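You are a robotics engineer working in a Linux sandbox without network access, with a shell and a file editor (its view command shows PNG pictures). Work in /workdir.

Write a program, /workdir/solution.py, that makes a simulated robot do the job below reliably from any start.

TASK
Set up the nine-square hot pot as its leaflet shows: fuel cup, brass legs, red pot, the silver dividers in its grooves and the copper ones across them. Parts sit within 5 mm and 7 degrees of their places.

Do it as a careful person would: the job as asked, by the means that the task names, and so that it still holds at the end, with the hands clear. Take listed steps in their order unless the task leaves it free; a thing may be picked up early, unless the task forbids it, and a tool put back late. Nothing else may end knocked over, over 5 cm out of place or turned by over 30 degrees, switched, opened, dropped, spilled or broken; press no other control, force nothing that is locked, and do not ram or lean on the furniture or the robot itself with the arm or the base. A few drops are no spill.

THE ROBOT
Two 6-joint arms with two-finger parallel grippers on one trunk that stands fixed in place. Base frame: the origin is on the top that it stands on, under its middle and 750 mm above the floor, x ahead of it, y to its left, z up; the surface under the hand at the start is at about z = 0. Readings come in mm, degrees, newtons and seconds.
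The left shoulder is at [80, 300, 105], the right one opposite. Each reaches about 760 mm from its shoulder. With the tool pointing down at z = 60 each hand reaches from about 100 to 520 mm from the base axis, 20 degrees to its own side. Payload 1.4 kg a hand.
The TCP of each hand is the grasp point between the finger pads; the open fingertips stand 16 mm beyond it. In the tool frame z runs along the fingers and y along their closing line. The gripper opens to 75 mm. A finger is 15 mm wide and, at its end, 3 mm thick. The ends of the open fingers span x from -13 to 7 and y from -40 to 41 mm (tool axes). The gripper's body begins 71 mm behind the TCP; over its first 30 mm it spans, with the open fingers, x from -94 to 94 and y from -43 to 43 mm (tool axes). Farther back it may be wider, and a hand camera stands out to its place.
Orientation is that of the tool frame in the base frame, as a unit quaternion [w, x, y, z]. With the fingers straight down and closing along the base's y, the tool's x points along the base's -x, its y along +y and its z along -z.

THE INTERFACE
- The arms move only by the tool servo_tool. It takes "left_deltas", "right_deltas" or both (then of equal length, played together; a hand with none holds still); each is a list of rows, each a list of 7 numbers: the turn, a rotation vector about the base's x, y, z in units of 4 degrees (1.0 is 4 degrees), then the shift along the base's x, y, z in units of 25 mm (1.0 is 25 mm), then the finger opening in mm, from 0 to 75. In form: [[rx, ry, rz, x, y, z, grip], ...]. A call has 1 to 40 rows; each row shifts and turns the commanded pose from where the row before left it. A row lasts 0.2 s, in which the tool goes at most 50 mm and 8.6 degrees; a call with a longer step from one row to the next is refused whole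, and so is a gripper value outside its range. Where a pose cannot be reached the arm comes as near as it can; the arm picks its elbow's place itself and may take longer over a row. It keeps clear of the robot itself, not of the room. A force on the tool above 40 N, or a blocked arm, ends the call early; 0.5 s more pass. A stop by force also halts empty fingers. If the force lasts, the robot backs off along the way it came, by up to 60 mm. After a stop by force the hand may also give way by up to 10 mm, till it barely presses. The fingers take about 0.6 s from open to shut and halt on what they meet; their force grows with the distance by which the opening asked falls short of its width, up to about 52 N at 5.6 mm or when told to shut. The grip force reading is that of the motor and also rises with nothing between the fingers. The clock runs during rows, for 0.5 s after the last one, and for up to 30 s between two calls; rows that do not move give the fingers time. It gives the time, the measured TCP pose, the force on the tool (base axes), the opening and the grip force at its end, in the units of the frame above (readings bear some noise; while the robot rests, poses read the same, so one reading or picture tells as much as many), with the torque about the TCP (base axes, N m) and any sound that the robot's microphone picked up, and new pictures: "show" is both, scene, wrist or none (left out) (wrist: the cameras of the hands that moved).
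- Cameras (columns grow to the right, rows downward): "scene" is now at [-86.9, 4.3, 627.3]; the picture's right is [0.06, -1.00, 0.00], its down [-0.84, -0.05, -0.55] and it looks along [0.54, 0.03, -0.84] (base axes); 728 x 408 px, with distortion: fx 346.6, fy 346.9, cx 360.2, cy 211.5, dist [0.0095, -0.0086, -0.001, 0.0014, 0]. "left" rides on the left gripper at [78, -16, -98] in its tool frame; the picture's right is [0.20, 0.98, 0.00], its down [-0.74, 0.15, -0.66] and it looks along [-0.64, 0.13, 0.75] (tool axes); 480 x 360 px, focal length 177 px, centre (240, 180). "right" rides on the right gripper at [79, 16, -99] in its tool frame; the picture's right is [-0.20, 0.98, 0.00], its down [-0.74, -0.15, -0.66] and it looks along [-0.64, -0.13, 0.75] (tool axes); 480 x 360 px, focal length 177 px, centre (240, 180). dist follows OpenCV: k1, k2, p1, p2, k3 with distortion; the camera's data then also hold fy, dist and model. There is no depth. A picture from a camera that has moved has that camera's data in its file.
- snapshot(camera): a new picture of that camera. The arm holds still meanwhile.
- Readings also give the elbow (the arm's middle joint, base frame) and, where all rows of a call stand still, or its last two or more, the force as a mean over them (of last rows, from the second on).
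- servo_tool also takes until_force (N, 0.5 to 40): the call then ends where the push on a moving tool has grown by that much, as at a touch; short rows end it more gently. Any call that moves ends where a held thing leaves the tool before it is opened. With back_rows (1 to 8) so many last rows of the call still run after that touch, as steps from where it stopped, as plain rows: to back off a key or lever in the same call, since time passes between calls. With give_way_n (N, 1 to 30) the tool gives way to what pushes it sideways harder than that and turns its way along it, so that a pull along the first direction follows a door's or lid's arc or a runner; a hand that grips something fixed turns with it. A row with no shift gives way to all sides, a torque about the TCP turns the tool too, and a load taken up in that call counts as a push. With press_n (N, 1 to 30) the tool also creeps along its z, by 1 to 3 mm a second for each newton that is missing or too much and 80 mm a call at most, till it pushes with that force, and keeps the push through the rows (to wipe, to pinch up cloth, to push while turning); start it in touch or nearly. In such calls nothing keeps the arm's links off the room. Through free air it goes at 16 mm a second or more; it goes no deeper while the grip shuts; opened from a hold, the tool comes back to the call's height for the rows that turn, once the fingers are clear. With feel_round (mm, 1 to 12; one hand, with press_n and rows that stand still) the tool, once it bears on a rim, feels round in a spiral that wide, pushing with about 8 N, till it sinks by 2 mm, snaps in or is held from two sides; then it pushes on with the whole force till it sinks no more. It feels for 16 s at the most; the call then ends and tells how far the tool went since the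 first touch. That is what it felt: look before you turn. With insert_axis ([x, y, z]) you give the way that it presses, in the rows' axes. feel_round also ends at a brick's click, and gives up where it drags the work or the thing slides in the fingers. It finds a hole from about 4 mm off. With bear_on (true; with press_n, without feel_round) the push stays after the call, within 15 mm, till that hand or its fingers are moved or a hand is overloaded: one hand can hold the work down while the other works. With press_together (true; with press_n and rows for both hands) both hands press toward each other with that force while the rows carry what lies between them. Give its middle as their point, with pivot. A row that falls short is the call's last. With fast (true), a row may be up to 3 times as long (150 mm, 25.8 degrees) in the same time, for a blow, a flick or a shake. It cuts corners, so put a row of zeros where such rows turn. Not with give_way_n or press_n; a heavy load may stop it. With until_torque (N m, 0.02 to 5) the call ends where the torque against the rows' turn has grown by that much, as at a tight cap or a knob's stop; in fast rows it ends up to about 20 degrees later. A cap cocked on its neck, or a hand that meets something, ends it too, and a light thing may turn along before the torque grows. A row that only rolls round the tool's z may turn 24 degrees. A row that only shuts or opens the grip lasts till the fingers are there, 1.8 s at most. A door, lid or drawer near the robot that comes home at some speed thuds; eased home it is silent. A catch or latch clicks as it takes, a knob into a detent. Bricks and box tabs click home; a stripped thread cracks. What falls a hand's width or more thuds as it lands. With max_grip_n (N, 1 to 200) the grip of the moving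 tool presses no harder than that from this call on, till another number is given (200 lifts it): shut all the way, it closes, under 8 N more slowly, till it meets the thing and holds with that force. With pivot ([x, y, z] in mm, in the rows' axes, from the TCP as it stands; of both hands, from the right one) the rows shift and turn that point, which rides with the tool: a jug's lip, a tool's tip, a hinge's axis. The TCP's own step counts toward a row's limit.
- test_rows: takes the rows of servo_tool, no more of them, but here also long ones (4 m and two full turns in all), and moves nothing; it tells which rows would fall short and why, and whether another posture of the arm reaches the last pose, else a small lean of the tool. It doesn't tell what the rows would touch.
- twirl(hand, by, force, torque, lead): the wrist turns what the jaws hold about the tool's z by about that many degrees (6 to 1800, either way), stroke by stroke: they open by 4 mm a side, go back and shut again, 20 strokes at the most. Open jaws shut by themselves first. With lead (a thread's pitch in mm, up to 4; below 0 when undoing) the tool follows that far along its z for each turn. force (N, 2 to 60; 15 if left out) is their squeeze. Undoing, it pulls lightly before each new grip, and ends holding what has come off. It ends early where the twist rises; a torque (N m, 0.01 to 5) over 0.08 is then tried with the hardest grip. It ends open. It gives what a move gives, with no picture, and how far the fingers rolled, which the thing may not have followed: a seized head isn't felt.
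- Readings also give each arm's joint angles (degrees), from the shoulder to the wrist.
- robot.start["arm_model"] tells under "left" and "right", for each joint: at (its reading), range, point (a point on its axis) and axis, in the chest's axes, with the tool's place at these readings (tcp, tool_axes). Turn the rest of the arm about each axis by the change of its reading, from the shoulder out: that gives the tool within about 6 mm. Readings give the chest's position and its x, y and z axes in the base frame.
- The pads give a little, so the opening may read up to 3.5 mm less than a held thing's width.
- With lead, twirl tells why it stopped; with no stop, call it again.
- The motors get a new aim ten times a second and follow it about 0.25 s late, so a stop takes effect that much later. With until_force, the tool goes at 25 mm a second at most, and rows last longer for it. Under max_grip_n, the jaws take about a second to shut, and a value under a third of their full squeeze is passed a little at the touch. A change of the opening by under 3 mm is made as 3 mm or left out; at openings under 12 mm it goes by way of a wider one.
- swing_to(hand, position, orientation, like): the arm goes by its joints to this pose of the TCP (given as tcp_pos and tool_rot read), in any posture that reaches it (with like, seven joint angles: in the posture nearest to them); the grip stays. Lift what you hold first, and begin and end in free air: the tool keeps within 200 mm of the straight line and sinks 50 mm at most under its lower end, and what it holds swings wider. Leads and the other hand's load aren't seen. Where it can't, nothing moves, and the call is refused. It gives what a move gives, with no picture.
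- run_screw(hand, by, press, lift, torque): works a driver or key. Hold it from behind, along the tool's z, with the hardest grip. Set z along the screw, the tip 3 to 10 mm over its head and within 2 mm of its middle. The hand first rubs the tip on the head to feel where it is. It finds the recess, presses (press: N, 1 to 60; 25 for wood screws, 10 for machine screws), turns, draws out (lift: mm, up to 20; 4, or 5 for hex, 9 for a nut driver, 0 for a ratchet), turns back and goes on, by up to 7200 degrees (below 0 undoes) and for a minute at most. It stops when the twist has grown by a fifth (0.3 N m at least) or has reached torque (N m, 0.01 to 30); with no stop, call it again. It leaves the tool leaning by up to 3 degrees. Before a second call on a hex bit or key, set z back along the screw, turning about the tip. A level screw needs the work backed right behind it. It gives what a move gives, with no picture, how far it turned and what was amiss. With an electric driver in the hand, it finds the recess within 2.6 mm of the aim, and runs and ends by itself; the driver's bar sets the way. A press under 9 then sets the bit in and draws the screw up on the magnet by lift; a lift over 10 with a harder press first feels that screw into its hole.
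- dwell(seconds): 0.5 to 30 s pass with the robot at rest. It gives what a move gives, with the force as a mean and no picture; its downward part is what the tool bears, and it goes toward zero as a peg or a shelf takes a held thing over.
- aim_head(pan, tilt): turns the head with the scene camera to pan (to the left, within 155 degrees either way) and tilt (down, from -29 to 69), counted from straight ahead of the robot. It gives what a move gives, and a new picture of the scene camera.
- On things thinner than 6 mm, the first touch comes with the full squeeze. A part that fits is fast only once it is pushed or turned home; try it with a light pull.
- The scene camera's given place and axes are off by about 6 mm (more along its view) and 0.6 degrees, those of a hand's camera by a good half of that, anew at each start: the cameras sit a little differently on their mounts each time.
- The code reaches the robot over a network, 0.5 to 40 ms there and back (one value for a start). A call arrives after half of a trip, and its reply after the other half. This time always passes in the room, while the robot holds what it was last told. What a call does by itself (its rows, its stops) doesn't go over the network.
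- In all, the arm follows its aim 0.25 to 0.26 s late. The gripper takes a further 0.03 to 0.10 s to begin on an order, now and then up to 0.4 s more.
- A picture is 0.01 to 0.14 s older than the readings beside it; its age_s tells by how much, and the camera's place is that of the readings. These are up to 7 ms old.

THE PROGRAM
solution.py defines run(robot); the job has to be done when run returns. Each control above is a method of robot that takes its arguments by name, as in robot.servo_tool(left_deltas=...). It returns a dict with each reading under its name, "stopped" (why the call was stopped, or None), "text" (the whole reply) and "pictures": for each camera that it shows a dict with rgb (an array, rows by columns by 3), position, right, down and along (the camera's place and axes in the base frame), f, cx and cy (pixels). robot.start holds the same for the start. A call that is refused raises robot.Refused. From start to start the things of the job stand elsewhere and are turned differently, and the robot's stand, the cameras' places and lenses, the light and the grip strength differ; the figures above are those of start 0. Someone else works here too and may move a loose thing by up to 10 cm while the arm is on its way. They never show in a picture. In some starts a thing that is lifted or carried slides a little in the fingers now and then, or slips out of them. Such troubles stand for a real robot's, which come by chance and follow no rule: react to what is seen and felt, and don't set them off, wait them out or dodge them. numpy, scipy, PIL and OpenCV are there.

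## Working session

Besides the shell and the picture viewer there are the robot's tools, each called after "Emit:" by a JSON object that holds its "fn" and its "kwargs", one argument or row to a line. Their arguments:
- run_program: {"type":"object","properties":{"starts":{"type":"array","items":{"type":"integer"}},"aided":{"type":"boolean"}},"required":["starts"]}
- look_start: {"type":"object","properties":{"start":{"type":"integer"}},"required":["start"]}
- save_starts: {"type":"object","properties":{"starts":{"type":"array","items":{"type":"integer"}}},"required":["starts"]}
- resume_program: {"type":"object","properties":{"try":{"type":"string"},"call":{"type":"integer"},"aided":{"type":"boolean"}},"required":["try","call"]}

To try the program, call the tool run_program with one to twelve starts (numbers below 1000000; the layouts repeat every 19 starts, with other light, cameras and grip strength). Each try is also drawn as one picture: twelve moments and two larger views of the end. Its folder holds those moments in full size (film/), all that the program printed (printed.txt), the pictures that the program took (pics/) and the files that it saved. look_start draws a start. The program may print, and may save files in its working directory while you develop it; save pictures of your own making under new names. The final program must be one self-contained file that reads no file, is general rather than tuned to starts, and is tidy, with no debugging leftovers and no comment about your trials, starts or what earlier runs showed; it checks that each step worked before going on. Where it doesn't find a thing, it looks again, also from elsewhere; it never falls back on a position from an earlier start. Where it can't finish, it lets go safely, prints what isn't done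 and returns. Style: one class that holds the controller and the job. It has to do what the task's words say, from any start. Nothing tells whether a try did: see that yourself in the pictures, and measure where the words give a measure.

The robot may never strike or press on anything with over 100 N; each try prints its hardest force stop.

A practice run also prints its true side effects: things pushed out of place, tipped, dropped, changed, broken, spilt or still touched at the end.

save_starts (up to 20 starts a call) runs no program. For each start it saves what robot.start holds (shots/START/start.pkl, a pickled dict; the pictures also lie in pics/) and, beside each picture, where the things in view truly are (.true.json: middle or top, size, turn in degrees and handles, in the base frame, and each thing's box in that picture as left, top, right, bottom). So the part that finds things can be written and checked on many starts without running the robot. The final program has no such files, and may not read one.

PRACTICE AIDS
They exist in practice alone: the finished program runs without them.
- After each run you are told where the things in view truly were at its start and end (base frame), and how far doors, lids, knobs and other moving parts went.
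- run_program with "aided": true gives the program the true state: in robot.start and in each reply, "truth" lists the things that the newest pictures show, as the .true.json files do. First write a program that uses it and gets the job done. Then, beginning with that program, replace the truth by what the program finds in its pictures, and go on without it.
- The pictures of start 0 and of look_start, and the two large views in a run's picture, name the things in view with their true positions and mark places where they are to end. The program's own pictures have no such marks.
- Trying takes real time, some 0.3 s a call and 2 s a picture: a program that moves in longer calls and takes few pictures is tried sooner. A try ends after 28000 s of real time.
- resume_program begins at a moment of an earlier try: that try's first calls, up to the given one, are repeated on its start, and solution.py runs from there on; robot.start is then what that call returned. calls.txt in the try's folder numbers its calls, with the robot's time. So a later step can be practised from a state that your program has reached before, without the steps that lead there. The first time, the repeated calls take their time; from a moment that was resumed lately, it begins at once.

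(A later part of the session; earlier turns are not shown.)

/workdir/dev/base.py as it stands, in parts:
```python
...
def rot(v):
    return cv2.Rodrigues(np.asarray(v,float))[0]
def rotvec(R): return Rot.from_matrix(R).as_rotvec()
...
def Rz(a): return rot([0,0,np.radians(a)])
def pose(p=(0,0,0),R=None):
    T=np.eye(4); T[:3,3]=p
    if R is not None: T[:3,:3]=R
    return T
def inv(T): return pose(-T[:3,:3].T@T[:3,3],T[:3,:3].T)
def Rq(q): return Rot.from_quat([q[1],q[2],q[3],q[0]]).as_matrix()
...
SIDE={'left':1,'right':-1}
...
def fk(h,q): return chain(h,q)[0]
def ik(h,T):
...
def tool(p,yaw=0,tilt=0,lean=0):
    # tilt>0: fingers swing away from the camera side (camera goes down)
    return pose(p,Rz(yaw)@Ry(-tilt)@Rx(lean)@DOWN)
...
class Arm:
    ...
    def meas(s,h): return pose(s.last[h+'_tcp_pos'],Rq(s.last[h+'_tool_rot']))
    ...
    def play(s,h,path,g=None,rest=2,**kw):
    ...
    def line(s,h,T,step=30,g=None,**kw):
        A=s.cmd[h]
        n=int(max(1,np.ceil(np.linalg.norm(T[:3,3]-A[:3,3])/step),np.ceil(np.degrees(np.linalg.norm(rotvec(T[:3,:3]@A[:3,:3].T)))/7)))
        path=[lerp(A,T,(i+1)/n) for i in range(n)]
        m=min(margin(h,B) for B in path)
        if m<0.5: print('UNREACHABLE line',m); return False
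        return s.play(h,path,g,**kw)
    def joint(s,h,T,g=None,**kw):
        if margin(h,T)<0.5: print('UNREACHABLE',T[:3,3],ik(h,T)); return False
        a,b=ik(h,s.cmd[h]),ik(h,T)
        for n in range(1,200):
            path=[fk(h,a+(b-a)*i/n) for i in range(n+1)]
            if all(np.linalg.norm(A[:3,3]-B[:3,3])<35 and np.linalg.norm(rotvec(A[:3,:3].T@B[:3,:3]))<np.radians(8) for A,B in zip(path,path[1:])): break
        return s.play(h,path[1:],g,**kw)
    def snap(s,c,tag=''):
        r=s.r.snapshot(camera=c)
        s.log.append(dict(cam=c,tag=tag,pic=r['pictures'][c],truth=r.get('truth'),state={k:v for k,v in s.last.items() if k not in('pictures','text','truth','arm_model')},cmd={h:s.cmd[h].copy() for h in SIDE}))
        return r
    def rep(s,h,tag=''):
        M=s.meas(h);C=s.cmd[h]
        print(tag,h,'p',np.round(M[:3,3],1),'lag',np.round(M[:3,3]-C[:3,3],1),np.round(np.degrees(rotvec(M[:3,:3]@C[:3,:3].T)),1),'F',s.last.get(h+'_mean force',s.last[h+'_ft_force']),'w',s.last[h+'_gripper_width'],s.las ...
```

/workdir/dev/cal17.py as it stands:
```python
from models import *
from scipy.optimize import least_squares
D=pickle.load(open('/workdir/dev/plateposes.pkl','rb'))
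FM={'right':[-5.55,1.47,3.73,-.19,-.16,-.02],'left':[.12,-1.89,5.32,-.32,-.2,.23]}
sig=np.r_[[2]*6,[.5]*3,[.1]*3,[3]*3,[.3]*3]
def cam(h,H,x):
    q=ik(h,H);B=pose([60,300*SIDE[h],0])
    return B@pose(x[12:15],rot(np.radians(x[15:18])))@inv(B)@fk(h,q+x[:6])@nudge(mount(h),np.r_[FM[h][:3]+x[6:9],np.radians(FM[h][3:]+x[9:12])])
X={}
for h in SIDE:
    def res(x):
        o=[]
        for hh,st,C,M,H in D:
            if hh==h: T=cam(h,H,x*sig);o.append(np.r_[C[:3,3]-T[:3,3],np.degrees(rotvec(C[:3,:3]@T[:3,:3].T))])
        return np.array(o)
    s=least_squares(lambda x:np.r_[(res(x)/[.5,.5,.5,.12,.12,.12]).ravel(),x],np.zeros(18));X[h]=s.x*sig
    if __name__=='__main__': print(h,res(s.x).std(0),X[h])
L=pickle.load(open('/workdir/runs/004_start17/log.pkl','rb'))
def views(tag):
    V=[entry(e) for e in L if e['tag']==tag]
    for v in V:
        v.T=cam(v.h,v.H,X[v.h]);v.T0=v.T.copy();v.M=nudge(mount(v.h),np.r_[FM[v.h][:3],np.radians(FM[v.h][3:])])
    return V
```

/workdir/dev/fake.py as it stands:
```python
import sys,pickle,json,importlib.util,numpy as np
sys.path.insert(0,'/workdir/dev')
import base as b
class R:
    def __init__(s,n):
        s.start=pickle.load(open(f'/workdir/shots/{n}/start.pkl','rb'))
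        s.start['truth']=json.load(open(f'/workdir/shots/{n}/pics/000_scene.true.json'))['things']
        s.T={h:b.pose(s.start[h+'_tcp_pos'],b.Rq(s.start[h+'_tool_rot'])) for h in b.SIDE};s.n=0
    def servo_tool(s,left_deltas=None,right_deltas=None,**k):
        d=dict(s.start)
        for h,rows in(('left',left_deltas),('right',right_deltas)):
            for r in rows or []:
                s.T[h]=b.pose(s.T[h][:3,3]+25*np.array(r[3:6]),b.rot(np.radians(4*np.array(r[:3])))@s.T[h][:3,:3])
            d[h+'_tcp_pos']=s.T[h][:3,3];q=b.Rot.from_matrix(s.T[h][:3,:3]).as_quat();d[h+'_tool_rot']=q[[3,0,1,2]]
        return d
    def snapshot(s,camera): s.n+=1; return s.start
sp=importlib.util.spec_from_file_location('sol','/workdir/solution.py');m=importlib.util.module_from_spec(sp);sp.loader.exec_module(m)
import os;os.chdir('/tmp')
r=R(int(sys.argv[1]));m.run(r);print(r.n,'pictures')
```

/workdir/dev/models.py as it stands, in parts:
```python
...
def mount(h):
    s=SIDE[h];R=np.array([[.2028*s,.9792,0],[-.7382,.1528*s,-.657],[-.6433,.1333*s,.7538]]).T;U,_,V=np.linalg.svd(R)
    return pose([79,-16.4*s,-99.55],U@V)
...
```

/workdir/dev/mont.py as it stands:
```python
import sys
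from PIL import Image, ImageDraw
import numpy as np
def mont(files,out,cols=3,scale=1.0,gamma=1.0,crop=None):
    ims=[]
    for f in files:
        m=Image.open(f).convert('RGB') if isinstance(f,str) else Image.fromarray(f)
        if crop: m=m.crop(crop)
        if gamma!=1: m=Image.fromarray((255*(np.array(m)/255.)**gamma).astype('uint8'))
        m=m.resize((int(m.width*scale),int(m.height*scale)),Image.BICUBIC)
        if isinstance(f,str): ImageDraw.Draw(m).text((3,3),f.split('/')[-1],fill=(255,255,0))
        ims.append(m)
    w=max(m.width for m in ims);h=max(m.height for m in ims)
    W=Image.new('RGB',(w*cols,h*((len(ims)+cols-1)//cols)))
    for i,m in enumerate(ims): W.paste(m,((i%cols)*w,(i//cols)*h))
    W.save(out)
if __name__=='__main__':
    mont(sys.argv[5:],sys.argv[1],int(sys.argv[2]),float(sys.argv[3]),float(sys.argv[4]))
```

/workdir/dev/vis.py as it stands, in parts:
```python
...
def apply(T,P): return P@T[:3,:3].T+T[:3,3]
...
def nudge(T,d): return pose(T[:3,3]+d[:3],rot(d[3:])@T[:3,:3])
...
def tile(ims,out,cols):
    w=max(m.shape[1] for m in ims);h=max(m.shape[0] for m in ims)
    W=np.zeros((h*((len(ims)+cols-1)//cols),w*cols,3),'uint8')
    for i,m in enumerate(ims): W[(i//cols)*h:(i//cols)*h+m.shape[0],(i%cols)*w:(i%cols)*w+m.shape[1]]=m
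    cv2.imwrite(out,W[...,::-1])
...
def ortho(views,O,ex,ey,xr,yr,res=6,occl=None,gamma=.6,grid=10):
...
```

```bash
cd /workdir; cat > dev/e3.py <<'E'
X={'left':[0.32,0.55,-1.28,2.52,0.18,-2.41,7.13,1.68,-4.62,0.63,-0.54,-0.01],'right':[-0.61,0.12,-0.18,-1.02,-0.66,-3.16,-6.08,0.69,-1.44,-0.36,-0.51,-0.01]}
def rd(h,T):
    x=np.array(X[h]);B=pose([60,300*SIDE[h],0]);B=B@pose(x[6:9],rot(np.radians(x[9:])))@inv(B)
    return fk(h,ik(h,inv(B)@T)-x[:6])
def up(T,z): return pose([0,0,z])@T
def run(robot):
    A=Arm(robot)
    def exact(h,T,n=2):
        for i in range(n):
            M=A.meas(h);A.play(h,[pose(A.cmd[h][:3,3]+T[:3,3]-M[:3,3],T[:3,:3]@M[:3,:3].T@A.cmd[h][:3,:3])]);
            print('   exact',np.round(A.meas(h)[:3,3]-T[:3,3],1),np.round(np.degrees(rotvec(A.meas(h)[:3,:3]@T[:3,:3].T)),1))
    RK=pose([294.3,-236,0],Rz(-91.6));PL=pose([239,41,0],Rz(-17));PO=pose([320,291,0],Rz(-2))
    h='right'
    A.joint('left',tool([250,200,200],-50,30))
    # leg
    G=tool([0,0,58],180,20);L=RK@pose([42,94.5,8])
    A.joint(h,rd(h,up(L@G,65)),g=25);A.snap(h,'pre');A.line(h,rd(h,L@G),step=15);A.rep(h,'at leg');exact(h,rd(h,L@G));A.snap(h,'at')
    A.play(h,[],0,rest=5);A.rep(h,'shut');A.snap(h,'held');A.line(h,rd(h,up(L@G,60)),step=10);A.rep(h,'lifted');A.snap(h,'held')
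    A.joint(h,rd(h,tool([300,-60,150],0,20)));A.snap(h,'held')
    A.joint('left',tool([285,30,150],-90,55));A.snap('left','showleg');A.joint('left',tool([330,20,130],-100,50));A.snap('left','showleg');A.snap('scene','showleg')
    A.joint('left',tool([230,200,160],-50,30))
    S=PL@pose(R=Rz(225))@pose([73.5,0,12])
    A.joint(h,rd(h,up(S@G,60)));A.line(h,rd(h,up(S@G,22)));A.rep(h,'above');exact(h,rd(h,up(S@G,22)),3);A.snap(h,'above');A.snap('left','above');A.snap('scene','above')
    for i in range(8):
        A.line(h,up(A.cmd[h],-4),step=2);A.rep(h,'down');
    A.snap(h,'in');A.line(h,up(A.cmd[h],8));A.play(h,[],25,rest=4);A.line(h,rd(h,up(S@G,70)));A.snap(h,'out')
    # copper
    G=tool([0,0,36],180,20);L=RK@pose([0,11,8])
    A.joint(h,rd(h,up(L@G,110)),g=20);A.line(h,rd(h,L@G),step=15);A.rep(h,'at div');exact(h,rd(h,L@G));A.snap(h,'at')
    A.play(h,[],0,rest=5);A.rep(h,'shut');A.line(h,rd(h,up(L@G,120)),step=10);A.rep(h,'lifted');A.snap(h,'held')
    A.joint(h,rd(h,tool([320,-60,150],0,20)));A.snap(h,'held')
    A.joint('left',tool([285,30,170],-90,55));A.snap('left','showdiv');A.joint('left',tool([340,20,150],-100,50));A.snap('left','showdiv');A.snap('scene','showdiv')
    # pot
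    h='left';G=tool([0,98,42],0,10)
    A.joint(h,rd(h,up(PO@G,100)),g=25);A.line(h,rd(h,PO@G),step=15);A.rep(h,'at pot');exact(h,rd(h,PO@G));A.snap(h,'potat')
    A.play(h,[],0,rest=5);A.rep(h,'shut');A.snap(h,'potheld')
    for i in range(4): A.line(h,up(A.cmd[h],10),step=5);A.rep(h,'up')
    A.snap(h,'potheld');A.line(h,up(A.cmd[h],60),step=10);A.rep(h,'up');A.snap(h,'potheld');A.snap('scene','potheld')
    A.play(h,[],rest=20);A.rep(h,'wait');A.snap(h,'potheld')
    pickle.dump(A.log,open('log.pkl','wb'))
E
cat dev/base.py dev/e3.py > solution.py; python3 dev/fake.py 17 | grep -i -E "unreach|error|pictures"
```

```text
25 pictures
```

Emit:
{"fn": "run_program", "kwargs": {
  "starts": [17],
  "aided": true
}}

```text
start 17: the program ran to its end; ended at 89 s after 72 calls; force stops 0; side effects: hp pot is still touched; hp divider3 is still touched; picture: runs/005_start17/film.png
truly, at the start (base frame, mm): cast iron stove plate middle [239.0, 41.0, 14.0], turned 73.0 degrees; fuel cup middle [439.0, 116.0, 19.0], turned -77.0 degrees; brass stove leg middle [346.0, -284.0, 54.0], turned -91.0 degrees; brass stove leg middle [349.0, -192.0, 54.0], turned -91.0 degrees; brass stove leg middle [389.0, -285.0, 54.0], turned -91.0 degrees; brass stove leg middle [392.0, -193.0, 54.0], turned -91.0 degrees; red hot pot middle [320.0, 291.0, 32.0], turned -2.0 degrees; silver divider middle [203.0, -234.0, 34.0], turned -91.0 degrees; silver divider middle [238.0, -235.0, 34.0], turned -91.0 degrees; copper divider middle [273.0, -236.0, 34.0], turned -91.0 degrees; copper divider middle [308.0, -236.0, 34.0], turned -91.0 degrees; blue drying rack middle [297.0, -236.0, 11.0], turned -91.0 degrees; end board middle [294.0, -445.0, 24.0],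 turned -90.0 degrees; square dish middle [387.0, 478.0, 14.0], turned -84.0 degrees; grooved side board middle [390.0, -495.0, 29.0], turned -90.0 degrees; grooved side board middle [342.0, -495.0, 29.0], turned -90.0 degrees
truly, at the end (base frame, mm): cast iron stove plate middle [239.0, 41.0, 14.0], turned 73.0 degrees; fuel cup middle [439.0, 116.0, 19.0], turned -77.0 degrees; brass stove leg middle [346.0, -284.0, 54.0], turned -91.0 degrees; brass stove leg middle [344.0, -191.0, 54.0], turned -91.0 degrees; brass stove leg middle [171.0, 4.0, 58.0], turned -152.0 degrees; brass stove leg middle [391.0, -193.0, 54.0], turned -91.0 degrees; red hot pot middle [328.0, 296.0, 128.0], turned 2.0 degrees; silver divider middle [202.0, -234.0, 34.0], turned -91.0 degrees; silver divider middle [237.0, -235.0, 34.0], turned -91.0 degrees; copper divider middle [272.0, -236.0, 34.0], turned -91.0 degrees; copper divider middle [319.0, -58.0, 141.0], turned -180.0 degrees; square dish middle [387.0, 478.0, 14.0], turned -84.0 degrees; small triangular dish middle [257.0, 492.0, 14.0], turned -170.0 degrees; blue drying rack middle [296.0, -236.0, 11.0], turned -91.0 degrees; small triangular dish middle [497.0, 530.0, 14.0], turned -82.0 degrees; lacquer tray middle [317.0, 665.0, 9.0], turned -90.0 degrees
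ht p [176.3   2.1  92.1] lag [-0.4 -1.  -1.5] [-0.2  0.1 -0.5] F [-0.29, 0.53, -0.61] w 6.6 53.5 t 27.3
   exact [-0.3  0.4  0.3] [-0.   0.  -0.1]
   exact [-0.5 -0.2 -0.7] [-0.   0.  -0.1]
   exact [-0.6  0.3 -0.3] [-0.   0.  -0.1]
down right p [177.6   2.4  90.5] lag [-0.3 -1.6 -1.1] [-0.4  0.2 -0.5] F [-0.17, 0.52, -1.4] w 6.6 53.2 t 32.2
down right p [177.4   2.6  87.7] lag [-0.5 -1.4  0.1] [-0.3  0.3 -0.5] F [0.2, 1.06, -0.81] w 6.6 53.0 t 33.5
down right p [177.5   2.   83.3] lag [-0.4 -2.  -0.3] [-0.3  0.1 -0.4] F [-0.09, 0.74, -0.53] w 6.6 52.8 t 34.9
down right p [178.1   3.8  80.3] lag [ 0.2 -0.2  0.7] [ 0.1 -0.  -0.3] F [0.11, -0.02, -0.01] w 6.6 53.0 t 36.2
down right p [179.    4.5  75.9] lag [1.1 0.5 0.3] [ 0.2 -0.1 -0.4] F [-0.25, 0.33, -0.64] w 6.6 53.1 t 37.6
down right p [179.4   4.2  72.4] lag [1.5 0.2 0.8] [ 0.3 -0.2 -0.6] F [0.27, 1.45, -0.94] w 6.6 52.7 t 38.9
down right p [179.4   3.8  68.7] lag [ 1.5 -0.2  1.1] [ 0.1 -0.1 -0.6] F [0.1, 1.18, 5.63] w 6.6 53.1 t 40.2
down right p [179.1   3.6  68.3] lag [ 1.2 -0.4  4.7] [ 0.4 -0.3 -0.4] F [-0.01, 0.69, 13.35] w 6.6 53.4 t 41.6
at div right p [ 304.3 -236.7   44.2] lag [0.4 0.7 1.1] [-0.2 -0.2  0. ] F [-0.31, 0.04, 1.19] w 19.6 0.1 t 51.4
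   exact [-0.9 -0.5 -0.7] [-0.3  0.1  0. ]
   exact [-0.8 -0.3 -1.2] [ 0.2  0.3 -0.3]
shut right p [ 304.9 -237.1   43. ] lag [0.6 0.4 0.2] [-0.1 -0.2 -0.1] F [-1.78, 0.42, 0.02] w 2.4 53.1 t 55.5
lifted right p [ 305.7 -236.6  163.1] lag [ 0.6  1.5 -0. ] [ 0.  -0.1  0.1] F [-2.12, -0.52, -2.45] w 2.4 52.6 t 59.0
at pot left p [320.2 387.5  40.7] lag [-0.  -0.7  0.4] [-0.2  0.1 -0.2] F [-0.68, 0.0, 1.09] w 25.5 0.0 t 72.2
   exact [-0.1 -0.7  0.3] [-0.2  0.1 -0.2]
   exact [-0.6  0.3 -0.2] [0.  0.1 0.2]
shut left p [321.4 391.7  40.4] lag [1.1 2.2 0.7] [ 1.   0.2 -0.1] F [-1.89, -0.35, -0.01] w 4.2 53.1 t 76.3
up left p [320.7 394.4  47.5] lag [ 0.4  4.9 -2.2] [ 1.8  0.4 -0. ] F [1.32, 0.42, -6.23] w 4.2 53.1 t 77.7
up left p [320.2 394.6  57.5] lag [-0.1  5.1 -2.2] [ 1.8  0.5 -0. ] F [0.28, 0.14, -7.33] w 4.2 53.5 t 79.0
up left p [318.9 394.7  67. ] lag [-1.4  5.2 -2.7] [ 1.8  0.5 -0. ] F [0.12, 0.1, -7.19] w 4.2 53.2 t 80.3
up left p [319.2 395.1  77.9] lag [-1.1  5.6 -1.8] [ 1.8  0.5 -0. ] F [0.04, -0.38, -7.52] w 4.2 53.3 t 81.7
up left p [321.9 395.2 139.2] lag [ 1.6  5.7 -0.5] [ 1.8  0.2 -0. ] F [-0.54, -0.29, -6.36] w 4.2 52.4 t 83.9
wait left p [321.9 395.3 139.3] lag [ 1.6  5.8 -0.4] [ 1.8  0.2 -0. ] F [0.07, -0.25, -6.06] w 4.2 52.7 t 88.5
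```

```bash
cd /workdir; head -14 runs/005_start17/printed.txt; python3 - <<'E'
import pickle,sys
sys.path.insert(0,'dev')
from mont import mont
L=pickle.load(open('runs/005_start17/log.pkl','rb'))
print([(i,e['cam'][0],e['tag']) for i,e in enumerate(L)])
for i in(3,4,11,14,15,21,22,23,24): print(i,[(t['name'],t['centre'],t['yaw'],t['tilt'],t['foot_top_z']) for t in L[i]['truth'] if t['foot_top_z'][0]>9 ])
mont([L[i]['pic']['rgb'] for i in (0,3,5,8,9,15,16,20,22)],'dev/a.png',3,1.25,0.7,crop=(20,0,460,270))
E
```

```text
at leg right p [ 386.9 -281.3   66.4] lag [ 0.5 -1.2  2. ] [-0.3  0.  -0.4] F [-0.52, 0.18, 0.88] w 25.2 0.1 t 7.9
   exact [-0.5  0.2 -0.8] [-0.2  0.1 -0.1]
   exact [-0.5  0.2 -1.2] [ 0.3 -0.   0.1]
shut right p [ 386.5 -279.1   63.1] lag [-0.  -0.1 -0.2] [-0.2  0.1 -0. ] F [-0.37, -0.08, 0.13] w 6.6 52.8 t 12.0
lifted right p [ 388.6 -279.7  123.5] lag [ 1.6  0.7 -0.9] [-0.1  0.2  0.1] F [-2.56, -0.03, -3.12] w 6.6 53.4 t 14.4
above right p [176.3   2.1  92.1] lag [-0.4 -1.  -1.5] [-0.2  0.1 -0.5] F [-0.29, 0.53, -0.61] w 6.6 53.5 t 27.3
   exact [-0.3  0.4  0.3] [-0.   0.  -0.1]
   exact [-0.5 -0.2 -0.7] [-0.   0.  -0.1]
   exact [-0.6  0.3 -0.3] [-0.   0.  -0.1]
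down right p [177.6   2.4  90.5] lag [-0.3 -1.6 -1.1] [-0.4  0.2 -0.5] F [-0.17, 0.52, -1.4] w 6.6 53.2 t 32.2
down right p [177.4   2.6  87.7] lag [-0.5 -1.4  0.1] [-0.3  0.3 -0.5] F [0.2, 1.06, -0.81] w 6.6 53.0 t 33.5
down right p [177.5   2.   83.3] lag [-0.4 -2.  -0.3] [-0.3  0.1 -0.4] F [-0.09, 0.74, -0.53] w 6.6 52.8 t 34.9
down right p [178.1   3.8  80.3] lag [ 0.2 -0.2  0.7] [ 0.1 -0.  -0.3] F [0.11, -0.02, -0.01] w 6.6 53.0 t 36.2
down right p [179.    4.5  75.9] lag [1.1 0.5 0.3] [ 0.2 -0.1 -0.4] F [-0.25, 0.33, -0.64] w 6.6 53.1 t 37.6
[(0, 'r', 'pre'), (1, 'r', 'at'), (2, 'r', 'held'), (3, 'r', 'held'), (4, 'r', 'held'), (5, 'l', 'showleg'), (6, 'l', 'showleg'), (7, 's', 'showleg'), (8, 'r', 'above'), (9, 'l', 'above'), (10, 's', 'above'), (11, 'r', 'in'), (12, 'r', 'out'), (13, 'r', 'at'), (14, 'r', 'held'), (15, 'r', 'held'), (16, 'l', 'showdiv'), (17, 'l', 'showdiv'), (18, 's', 'showdiv'), (19, 'l', 'potat'), (20, 'l', 'potheld'), (21, 'l', 'potheld'), (22, 'l', 'potheld'), (23, 's', 'potheld'), (24, 'l', 'potheld')]
3 [('brass stove leg', [390.0, -285.0, 114.0], -91.0, 0, [68.0, 160.0])]
4 [('brass stove leg', [292.0, -58.0, 138.0], -179.0, 2, [91.0, 185.0])]
11 [('brass stove leg', [171.0, 4.0, 58.0], -152.0, 0, [12.0, 104.0])]
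14 [('brass stove leg', [171.0, 4.0, 58.0], -152.0, 0, [12.0, 104.0]), ('copper divider', [307.0, -237.0, 154.0], -91.0, 0, [128.0, 181.0])]
15 [('brass stove leg', [171.0, 4.0, 58.0], -152.0, 0, [12.0, 104.0]), ('copper divider', [319.0, -58.0, 141.0], -180.0, 1, [113.0, 169.0])]
21 [('brass stove leg', [171.0, 4.0, 58.0], -152.0, 0, [12.0, 104.0]), ('red hot pot', [326.0, 295.0, 67.0], 2.0, 1, [32.0, 102.0]), ('copper divider', [319.0, -58.0, 141.0], -180.0, 1, [113.0, 168.0])]
22 [('brass stove leg', [171.0, 4.0, 58.0], -152.0, 0, [12.0, 104.0]), ('red hot pot', [328.0, 295.0, 128.0], 2.0, 1, [93.0, 163.0]), ('copper divider', [319.0, -58.0, 141.0], -180.0, 1, [113.0, 168.0])]
23 [('brass stove leg', [171.0, 4.0, 58.0], -152.0, 0, [12.0, 104.0]), ('red hot pot', [328.0, 295.0, 128.0], 2.0, 1, [93.0, 163.0]), ('copper divider', [319.0, -58.0, 141.0], -180.0, 1, [113.0, 168.0])]
24 [('brass stove leg', [171.0, 4.0, 58.0], -152.0, 0, [12.0, 104.0]), ('red hot pot', [328.0, 296.0, 128.0], 2.0, 1, [93.0, 163.0]), ('copper divider', [319.0, -58.0, 141.0], -180.0, 1, [113.0, 168.0])]
```

View /workdir/dev/a.png

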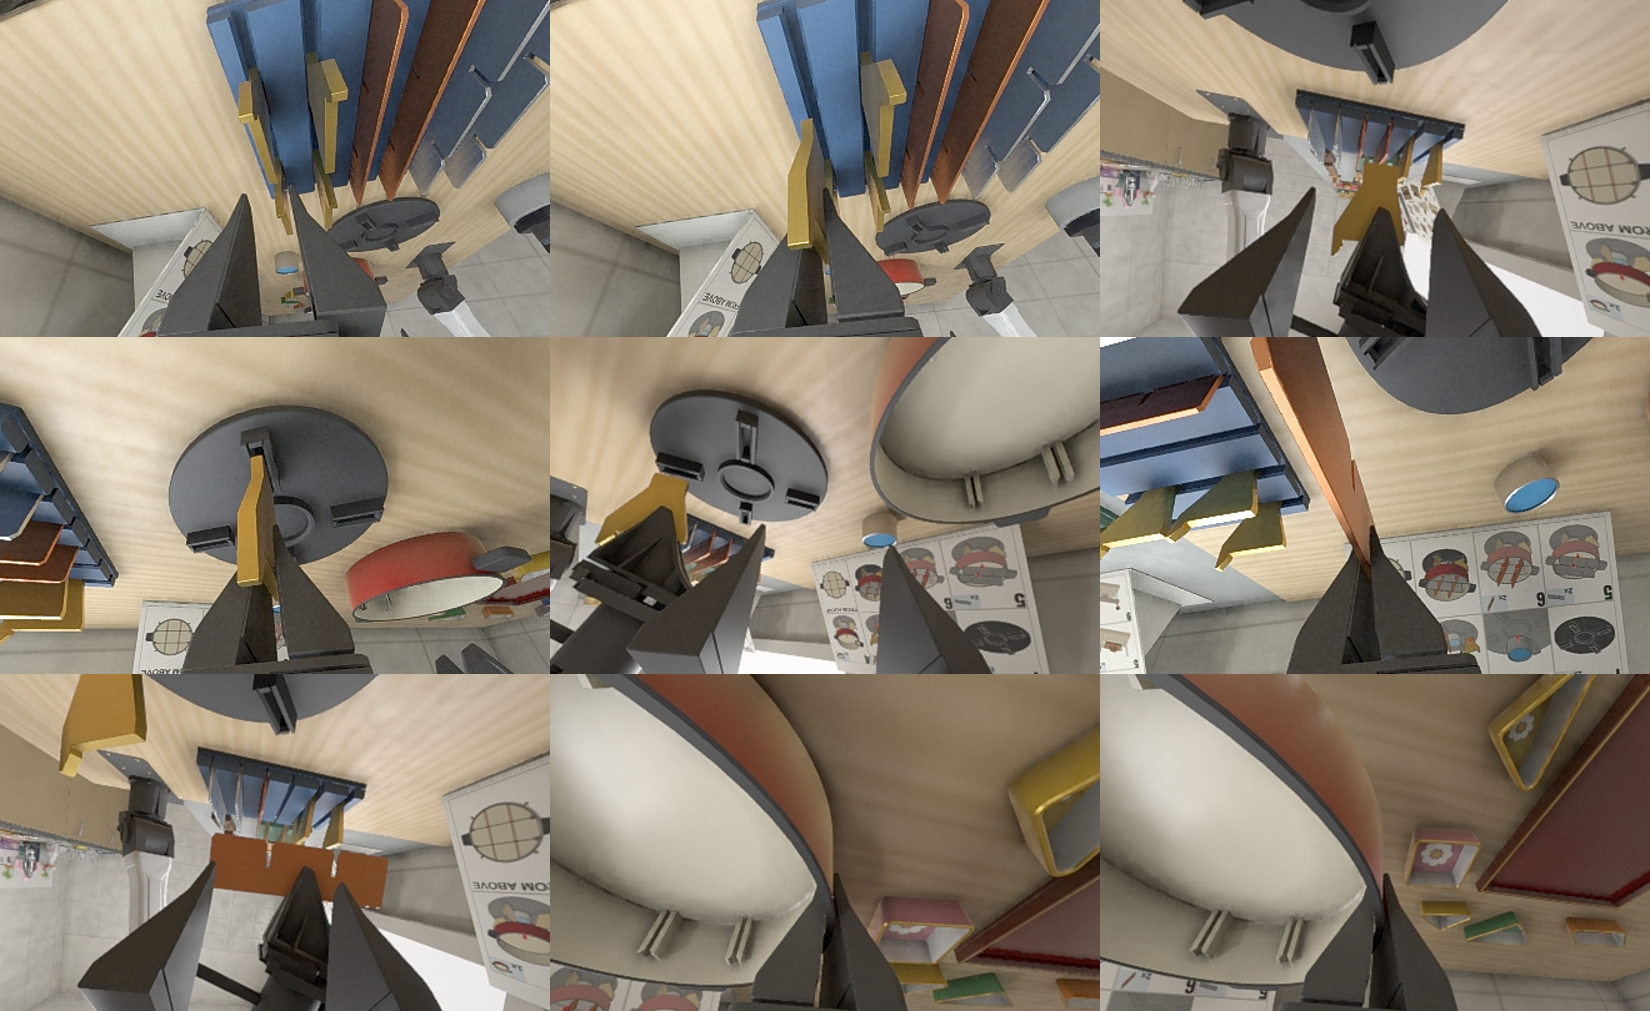

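```bash
cd /workdir/dev; cat > t11.py <<'E'
import cal17
from cal17 import *
cal17.L=pickle.load(open('/workdir/runs/005_start17/log.pkl','rb'))
ims=[]
def Hh(v,h):
    st=v.e['state'];H=pose(st[h+'_tcp_pos'],Rq(st[h+'_tool_rot']));return cam(h,H,X[h])@inv(nudge(mount(h),np.r_[FM[h][:3],np.radians(FM[h][3:])]))
v=views('showleg')[0];S=Hh(v,'right')@inv(tool([0,0,58],180,20));ims.append(ortho([v],apply(S,np.array([0,-3.5,0])),S[:3,0],S[:3,2],(-45,50),(-10,100),5,gamma=.7))
v=views('showdiv')[0];S=Hh(v,'right')@inv(tool([0,0,36],180,20));ims.append(ortho([v],apply(S,np.array([0,-1.5,0])),S[:3,0],S[:3,2],(-100,100),(-10,100),5,gamma=.7))
tile(ims,'a.png',2);ims=[]
for v in (views('showdiv')[0],views('showdiv')[1]):
    S=Hh(v,'right');ims.append(ortho([v],apply(S,np.array([0,10.,0])),S[:3,0],-S[:3,2],(-130,120),(-30,170),3,gamma=.5,grid=20))
tile(ims,'b.png',2)
a,b=cv2.imread('a.png'),cv2.imread('b.png');tile([np.c_[a[:,:475].transpose(2,0,1),a[:,1000:].transpose(2,0,1)].transpose(1,2,0)[...,::-1],b[...,::-1]],'a.png',1)
E
python3 t11.py 2>/dev/null
```

```text
(no output)
```

View /workdir/dev/a.png

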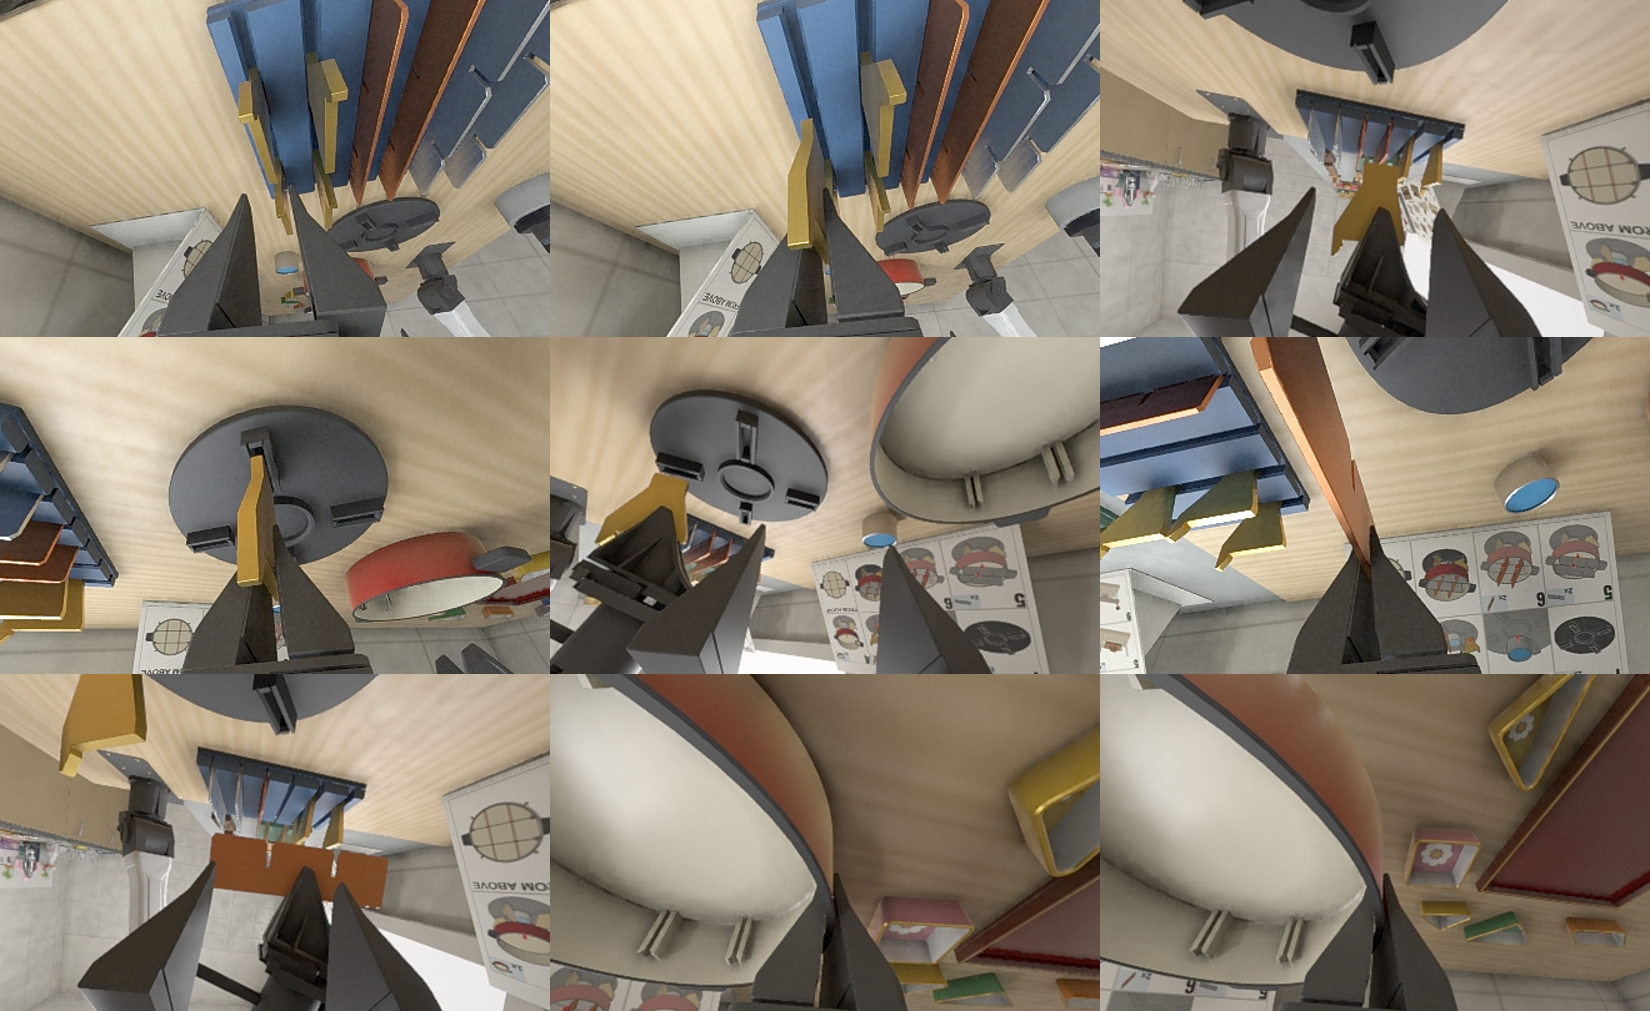

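```bash
cd /workdir; ls; ls dev; wc -l dev/*.py; cat dev/base.py
```

```text
dev
pics
runs
shots
solution.py
start0
a.png
b.png
base.py
cal17.py
e2.py
e3.py
fake.py
kin0.py
lay.py
models.py
mont.py
plateposes.pkl
rackfit.pkl
t1.py
t10.py
t11.py
t2.py
t3.py
t4.py
t5.py
t6.py
t7.py
t8.py
t9.py
tab.py
vis.py
   91 dev/base.py
   23 dev/cal17.py
   44 dev/e2.py
   40 dev/e3.py
   19 dev/fake.py
   23 dev/kin0.py
   11 dev/lay.py
   57 dev/models.py
   18 dev/mont.py
   18 dev/t1.py
   30 dev/t10.py
   13 dev/t11.py
   12 dev/t2.py
   13 dev/t3.py
   25 dev/t4.py
   10 dev/t5.py
   13 dev/t6.py
   58 dev/t7.py
    8 dev/t8.py
   15 dev/t9.py
   15 dev/tab.py
  188 dev/vis.py
  744 total
import numpy as np, pickle, time, cv2
from scipy.spatial.transform import Rotation as Rot
def rot(v):
    return cv2.Rodrigues(np.asarray(v,float))[0]
def rotvec(R): return Rot.from_matrix(R).as_rotvec()
def Rx(a): return rot([np.radians(a),0,0])
def Ry(a): return rot([0,np.radians(a),0])
def Rz(a): return rot([0,0,np.radians(a)])
def pose(p=(0,0,0),R=None):
    T=np.eye(4); T[:3,3]=p
    if R is not None: T[:3,:3]=R
    return T
def inv(T): return pose(-T[:3,:3].T@T[:3,3],T[:3,:3].T)
def Rq(q): return Rot.from_quat([q[1],q[2],q[3],q[0]]).as_matrix()
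DOWN=np.diag([-1.,1,-1])
SIDE={'left':1,'right':-1}
LIM=np.array([[-148,173],[-88,118],[2,175],[-88,88],[2,178],[-118,118.]])
def chain(h,q):
    s=SIDE[h]
    P=np.array([[60,300*s,64],[80,300*s,105],[80,300*s,369],[325,300*s,429],[325,300*s,355],[325,300*s,355.]])
    A=np.array([[0,0,-s],[0,1,0],[0,1,0],[0,1,0],[s,0,0],[0,0,s]],float)
    T=np.eye(4);pts=[];ax=[]
    for p,a,d in zip(P,A,np.radians(np.array(q)-[0,0,90,90,90,0])):
        pts.append(T[:3,:3]@p+T[:3,3]);ax.append(T[:3,:3]@a)
        R=rot(a*d);T=T@pose(p-R@p,R)
    return T@pose([281,300*s,188.7],DOWN),np.array(pts),np.array(ax)
def fk(h,q): return chain(h,q)[0]
def ik(h,T):
    s=SIDE[h];R=T[:3,:3]
    W=T[:3,3]-44*R[:,0]-166.3*R[:,2]-[60,300*s,105]
    az=np.arctan2(W[1],W[0]);Q=rot([0,0,-az]);W=Q@W;R=Q@R
    z=R[:,2]
    pitch=np.arctan2(-z[0],-z[2]); side=np.arcsin(np.clip(z[1],-1,1))
    M=(rot([0,pitch,0])@rot([side,0,0])).T@R@DOWN
    roll=np.arctan2(M[1,0],M[0,0])
    u=W[0]-20+74*np.sin(pitch);v=W[2]+74*np.cos(pitch)
    L1,L2=264.,np.hypot(245,60)
    c=(u*u+v*v-L1*L1-L2*L2)/(2*L1*L2)
    if abs(c)>1: return None
    b=np.arccos(c)
    q2=np.arctan2(u,v)-np.arctan2(L2*np.sin(b),L1+L2*np.cos(b))
    q3=b+np.arctan2(60,245)
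    return np.degrees([-s*az,q2,q3,pitch+np.pi-q2-q3,np.pi/2+s*side,s*roll])
def margin(h,T):
    q=ik(h,T)
    if q is None: return -99
    return min((q-LIM[:,0]).min(),(LIM[:,1]-q).min(),q[2]-25)
def tool(p,yaw=0,tilt=0,lean=0):
    # tilt>0: fingers swing away from the camera side (camera goes down)
    return pose(p,Rz(yaw)@Ry(-tilt)@Rx(lean)@DOWN)
def lerp(A,B,t):
    return pose(A[:3,3]+t*(B[:3,3]-A[:3,3]),rot(t*rotvec(B[:3,:3]@A[:3,:3].T))@A[:3,:3])
class Arm:
    def __init__(s,robot):
        s.r=robot;s.last=robot.start;s.log=[]
        s.cmd={h:s.meas(h) for h in SIDE};s.g={h:75 for h in SIDE}
    def meas(s,h): return pose(s.last[h+'_tcp_pos'],Rq(s.last[h+'_tool_rot']))
    def q(s,h): return np.delete(s.last[h+'_joint angles'],2)
    def play(s,h,path,g=None,rest=2,**kw):
        if g is not None: s.g[h]=g
        rows=[];A=s.cmd[h]
        for B in path:
            rows.append([float(x) for x in (*np.degrees(rotvec(B[:3,:3]@A[:3,:3].T))/4,*(B[:3,3]-A[:3,3])/25,s.g[h])]);A=B
        rows+=[[0]*6+[s.g[h]]]*rest
        for i in range(0,len(rows),40):
            s.last=s.r.servo_tool(**{h+'_deltas':rows[i:i+40]},**kw)
            if s.last['stopped']:
                print('STOPPED',s.last['stopped']);s.cmd[h]=s.meas(h);return False
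        s.cmd[h]=A
        return True
    def line(s,h,T,step=30,g=None,**kw):
        A=s.cmd[h]
        n=int(max(1,np.ceil(np.linalg.norm(T[:3,3]-A[:3,3])/step),np.ceil(np.degrees(np.linalg.norm(rotvec(T[:3,:3]@A[:3,:3].T)))/7)))
        path=[lerp(A,T,(i+1)/n) for i in range(n)]
        m=min(margin(h,B) for B in path)
        if m<0.5: print('UNREACHABLE line',m); return False
        return s.play(h,path,g,**kw)
    def joint(s,h,T,g=None,**kw):
        if margin(h,T)<0.5: print('UNREACHABLE',T[:3,3],ik(h,T)); return False
        a,b=ik(h,s.cmd[h]),ik(h,T)
        for n in range(1,200):
            path=[fk(h,a+(b-a)*i/n) for i in range(n+1)]
            if all(np.linalg.norm(A[:3,3]-B[:3,3])<35 and np.linalg.norm(rotvec(A[:3,:3].T@B[:3,:3]))<np.radians(8) for A,B in zip(path,path[1:])): break
        return s.play(h,path[1:],g,**kw)
    def snap(s,c,tag=''):
        r=s.r.snapshot(camera=c)
        s.log.append(dict(cam=c,tag=tag,pic=r['pictures'][c],truth=r.get('truth'),state={k:v for k,v in s.last.items() if k not in('pictures','text','truth','arm_model')},cmd={h:s.cmd[h].copy() for h in SIDE}))
        return r
    def rep(s,h,tag=''):
        M=s.meas(h);C=s.cmd[h]
        print(tag,h,'p',np.round(M[:3,3],1),'lag',np.round(M[:3,3]-C[:3,3],1),np.round(np.degrees(rotvec(M[:3,:3]@C[:3,:3].T)),1),'F',s.last.get(h+'_mean force',s.last[h+'_ft_force']),'w',s.last[h+'_gripper_width'],s.last[h+'_finger_force'],'t',s.last['t'])
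```

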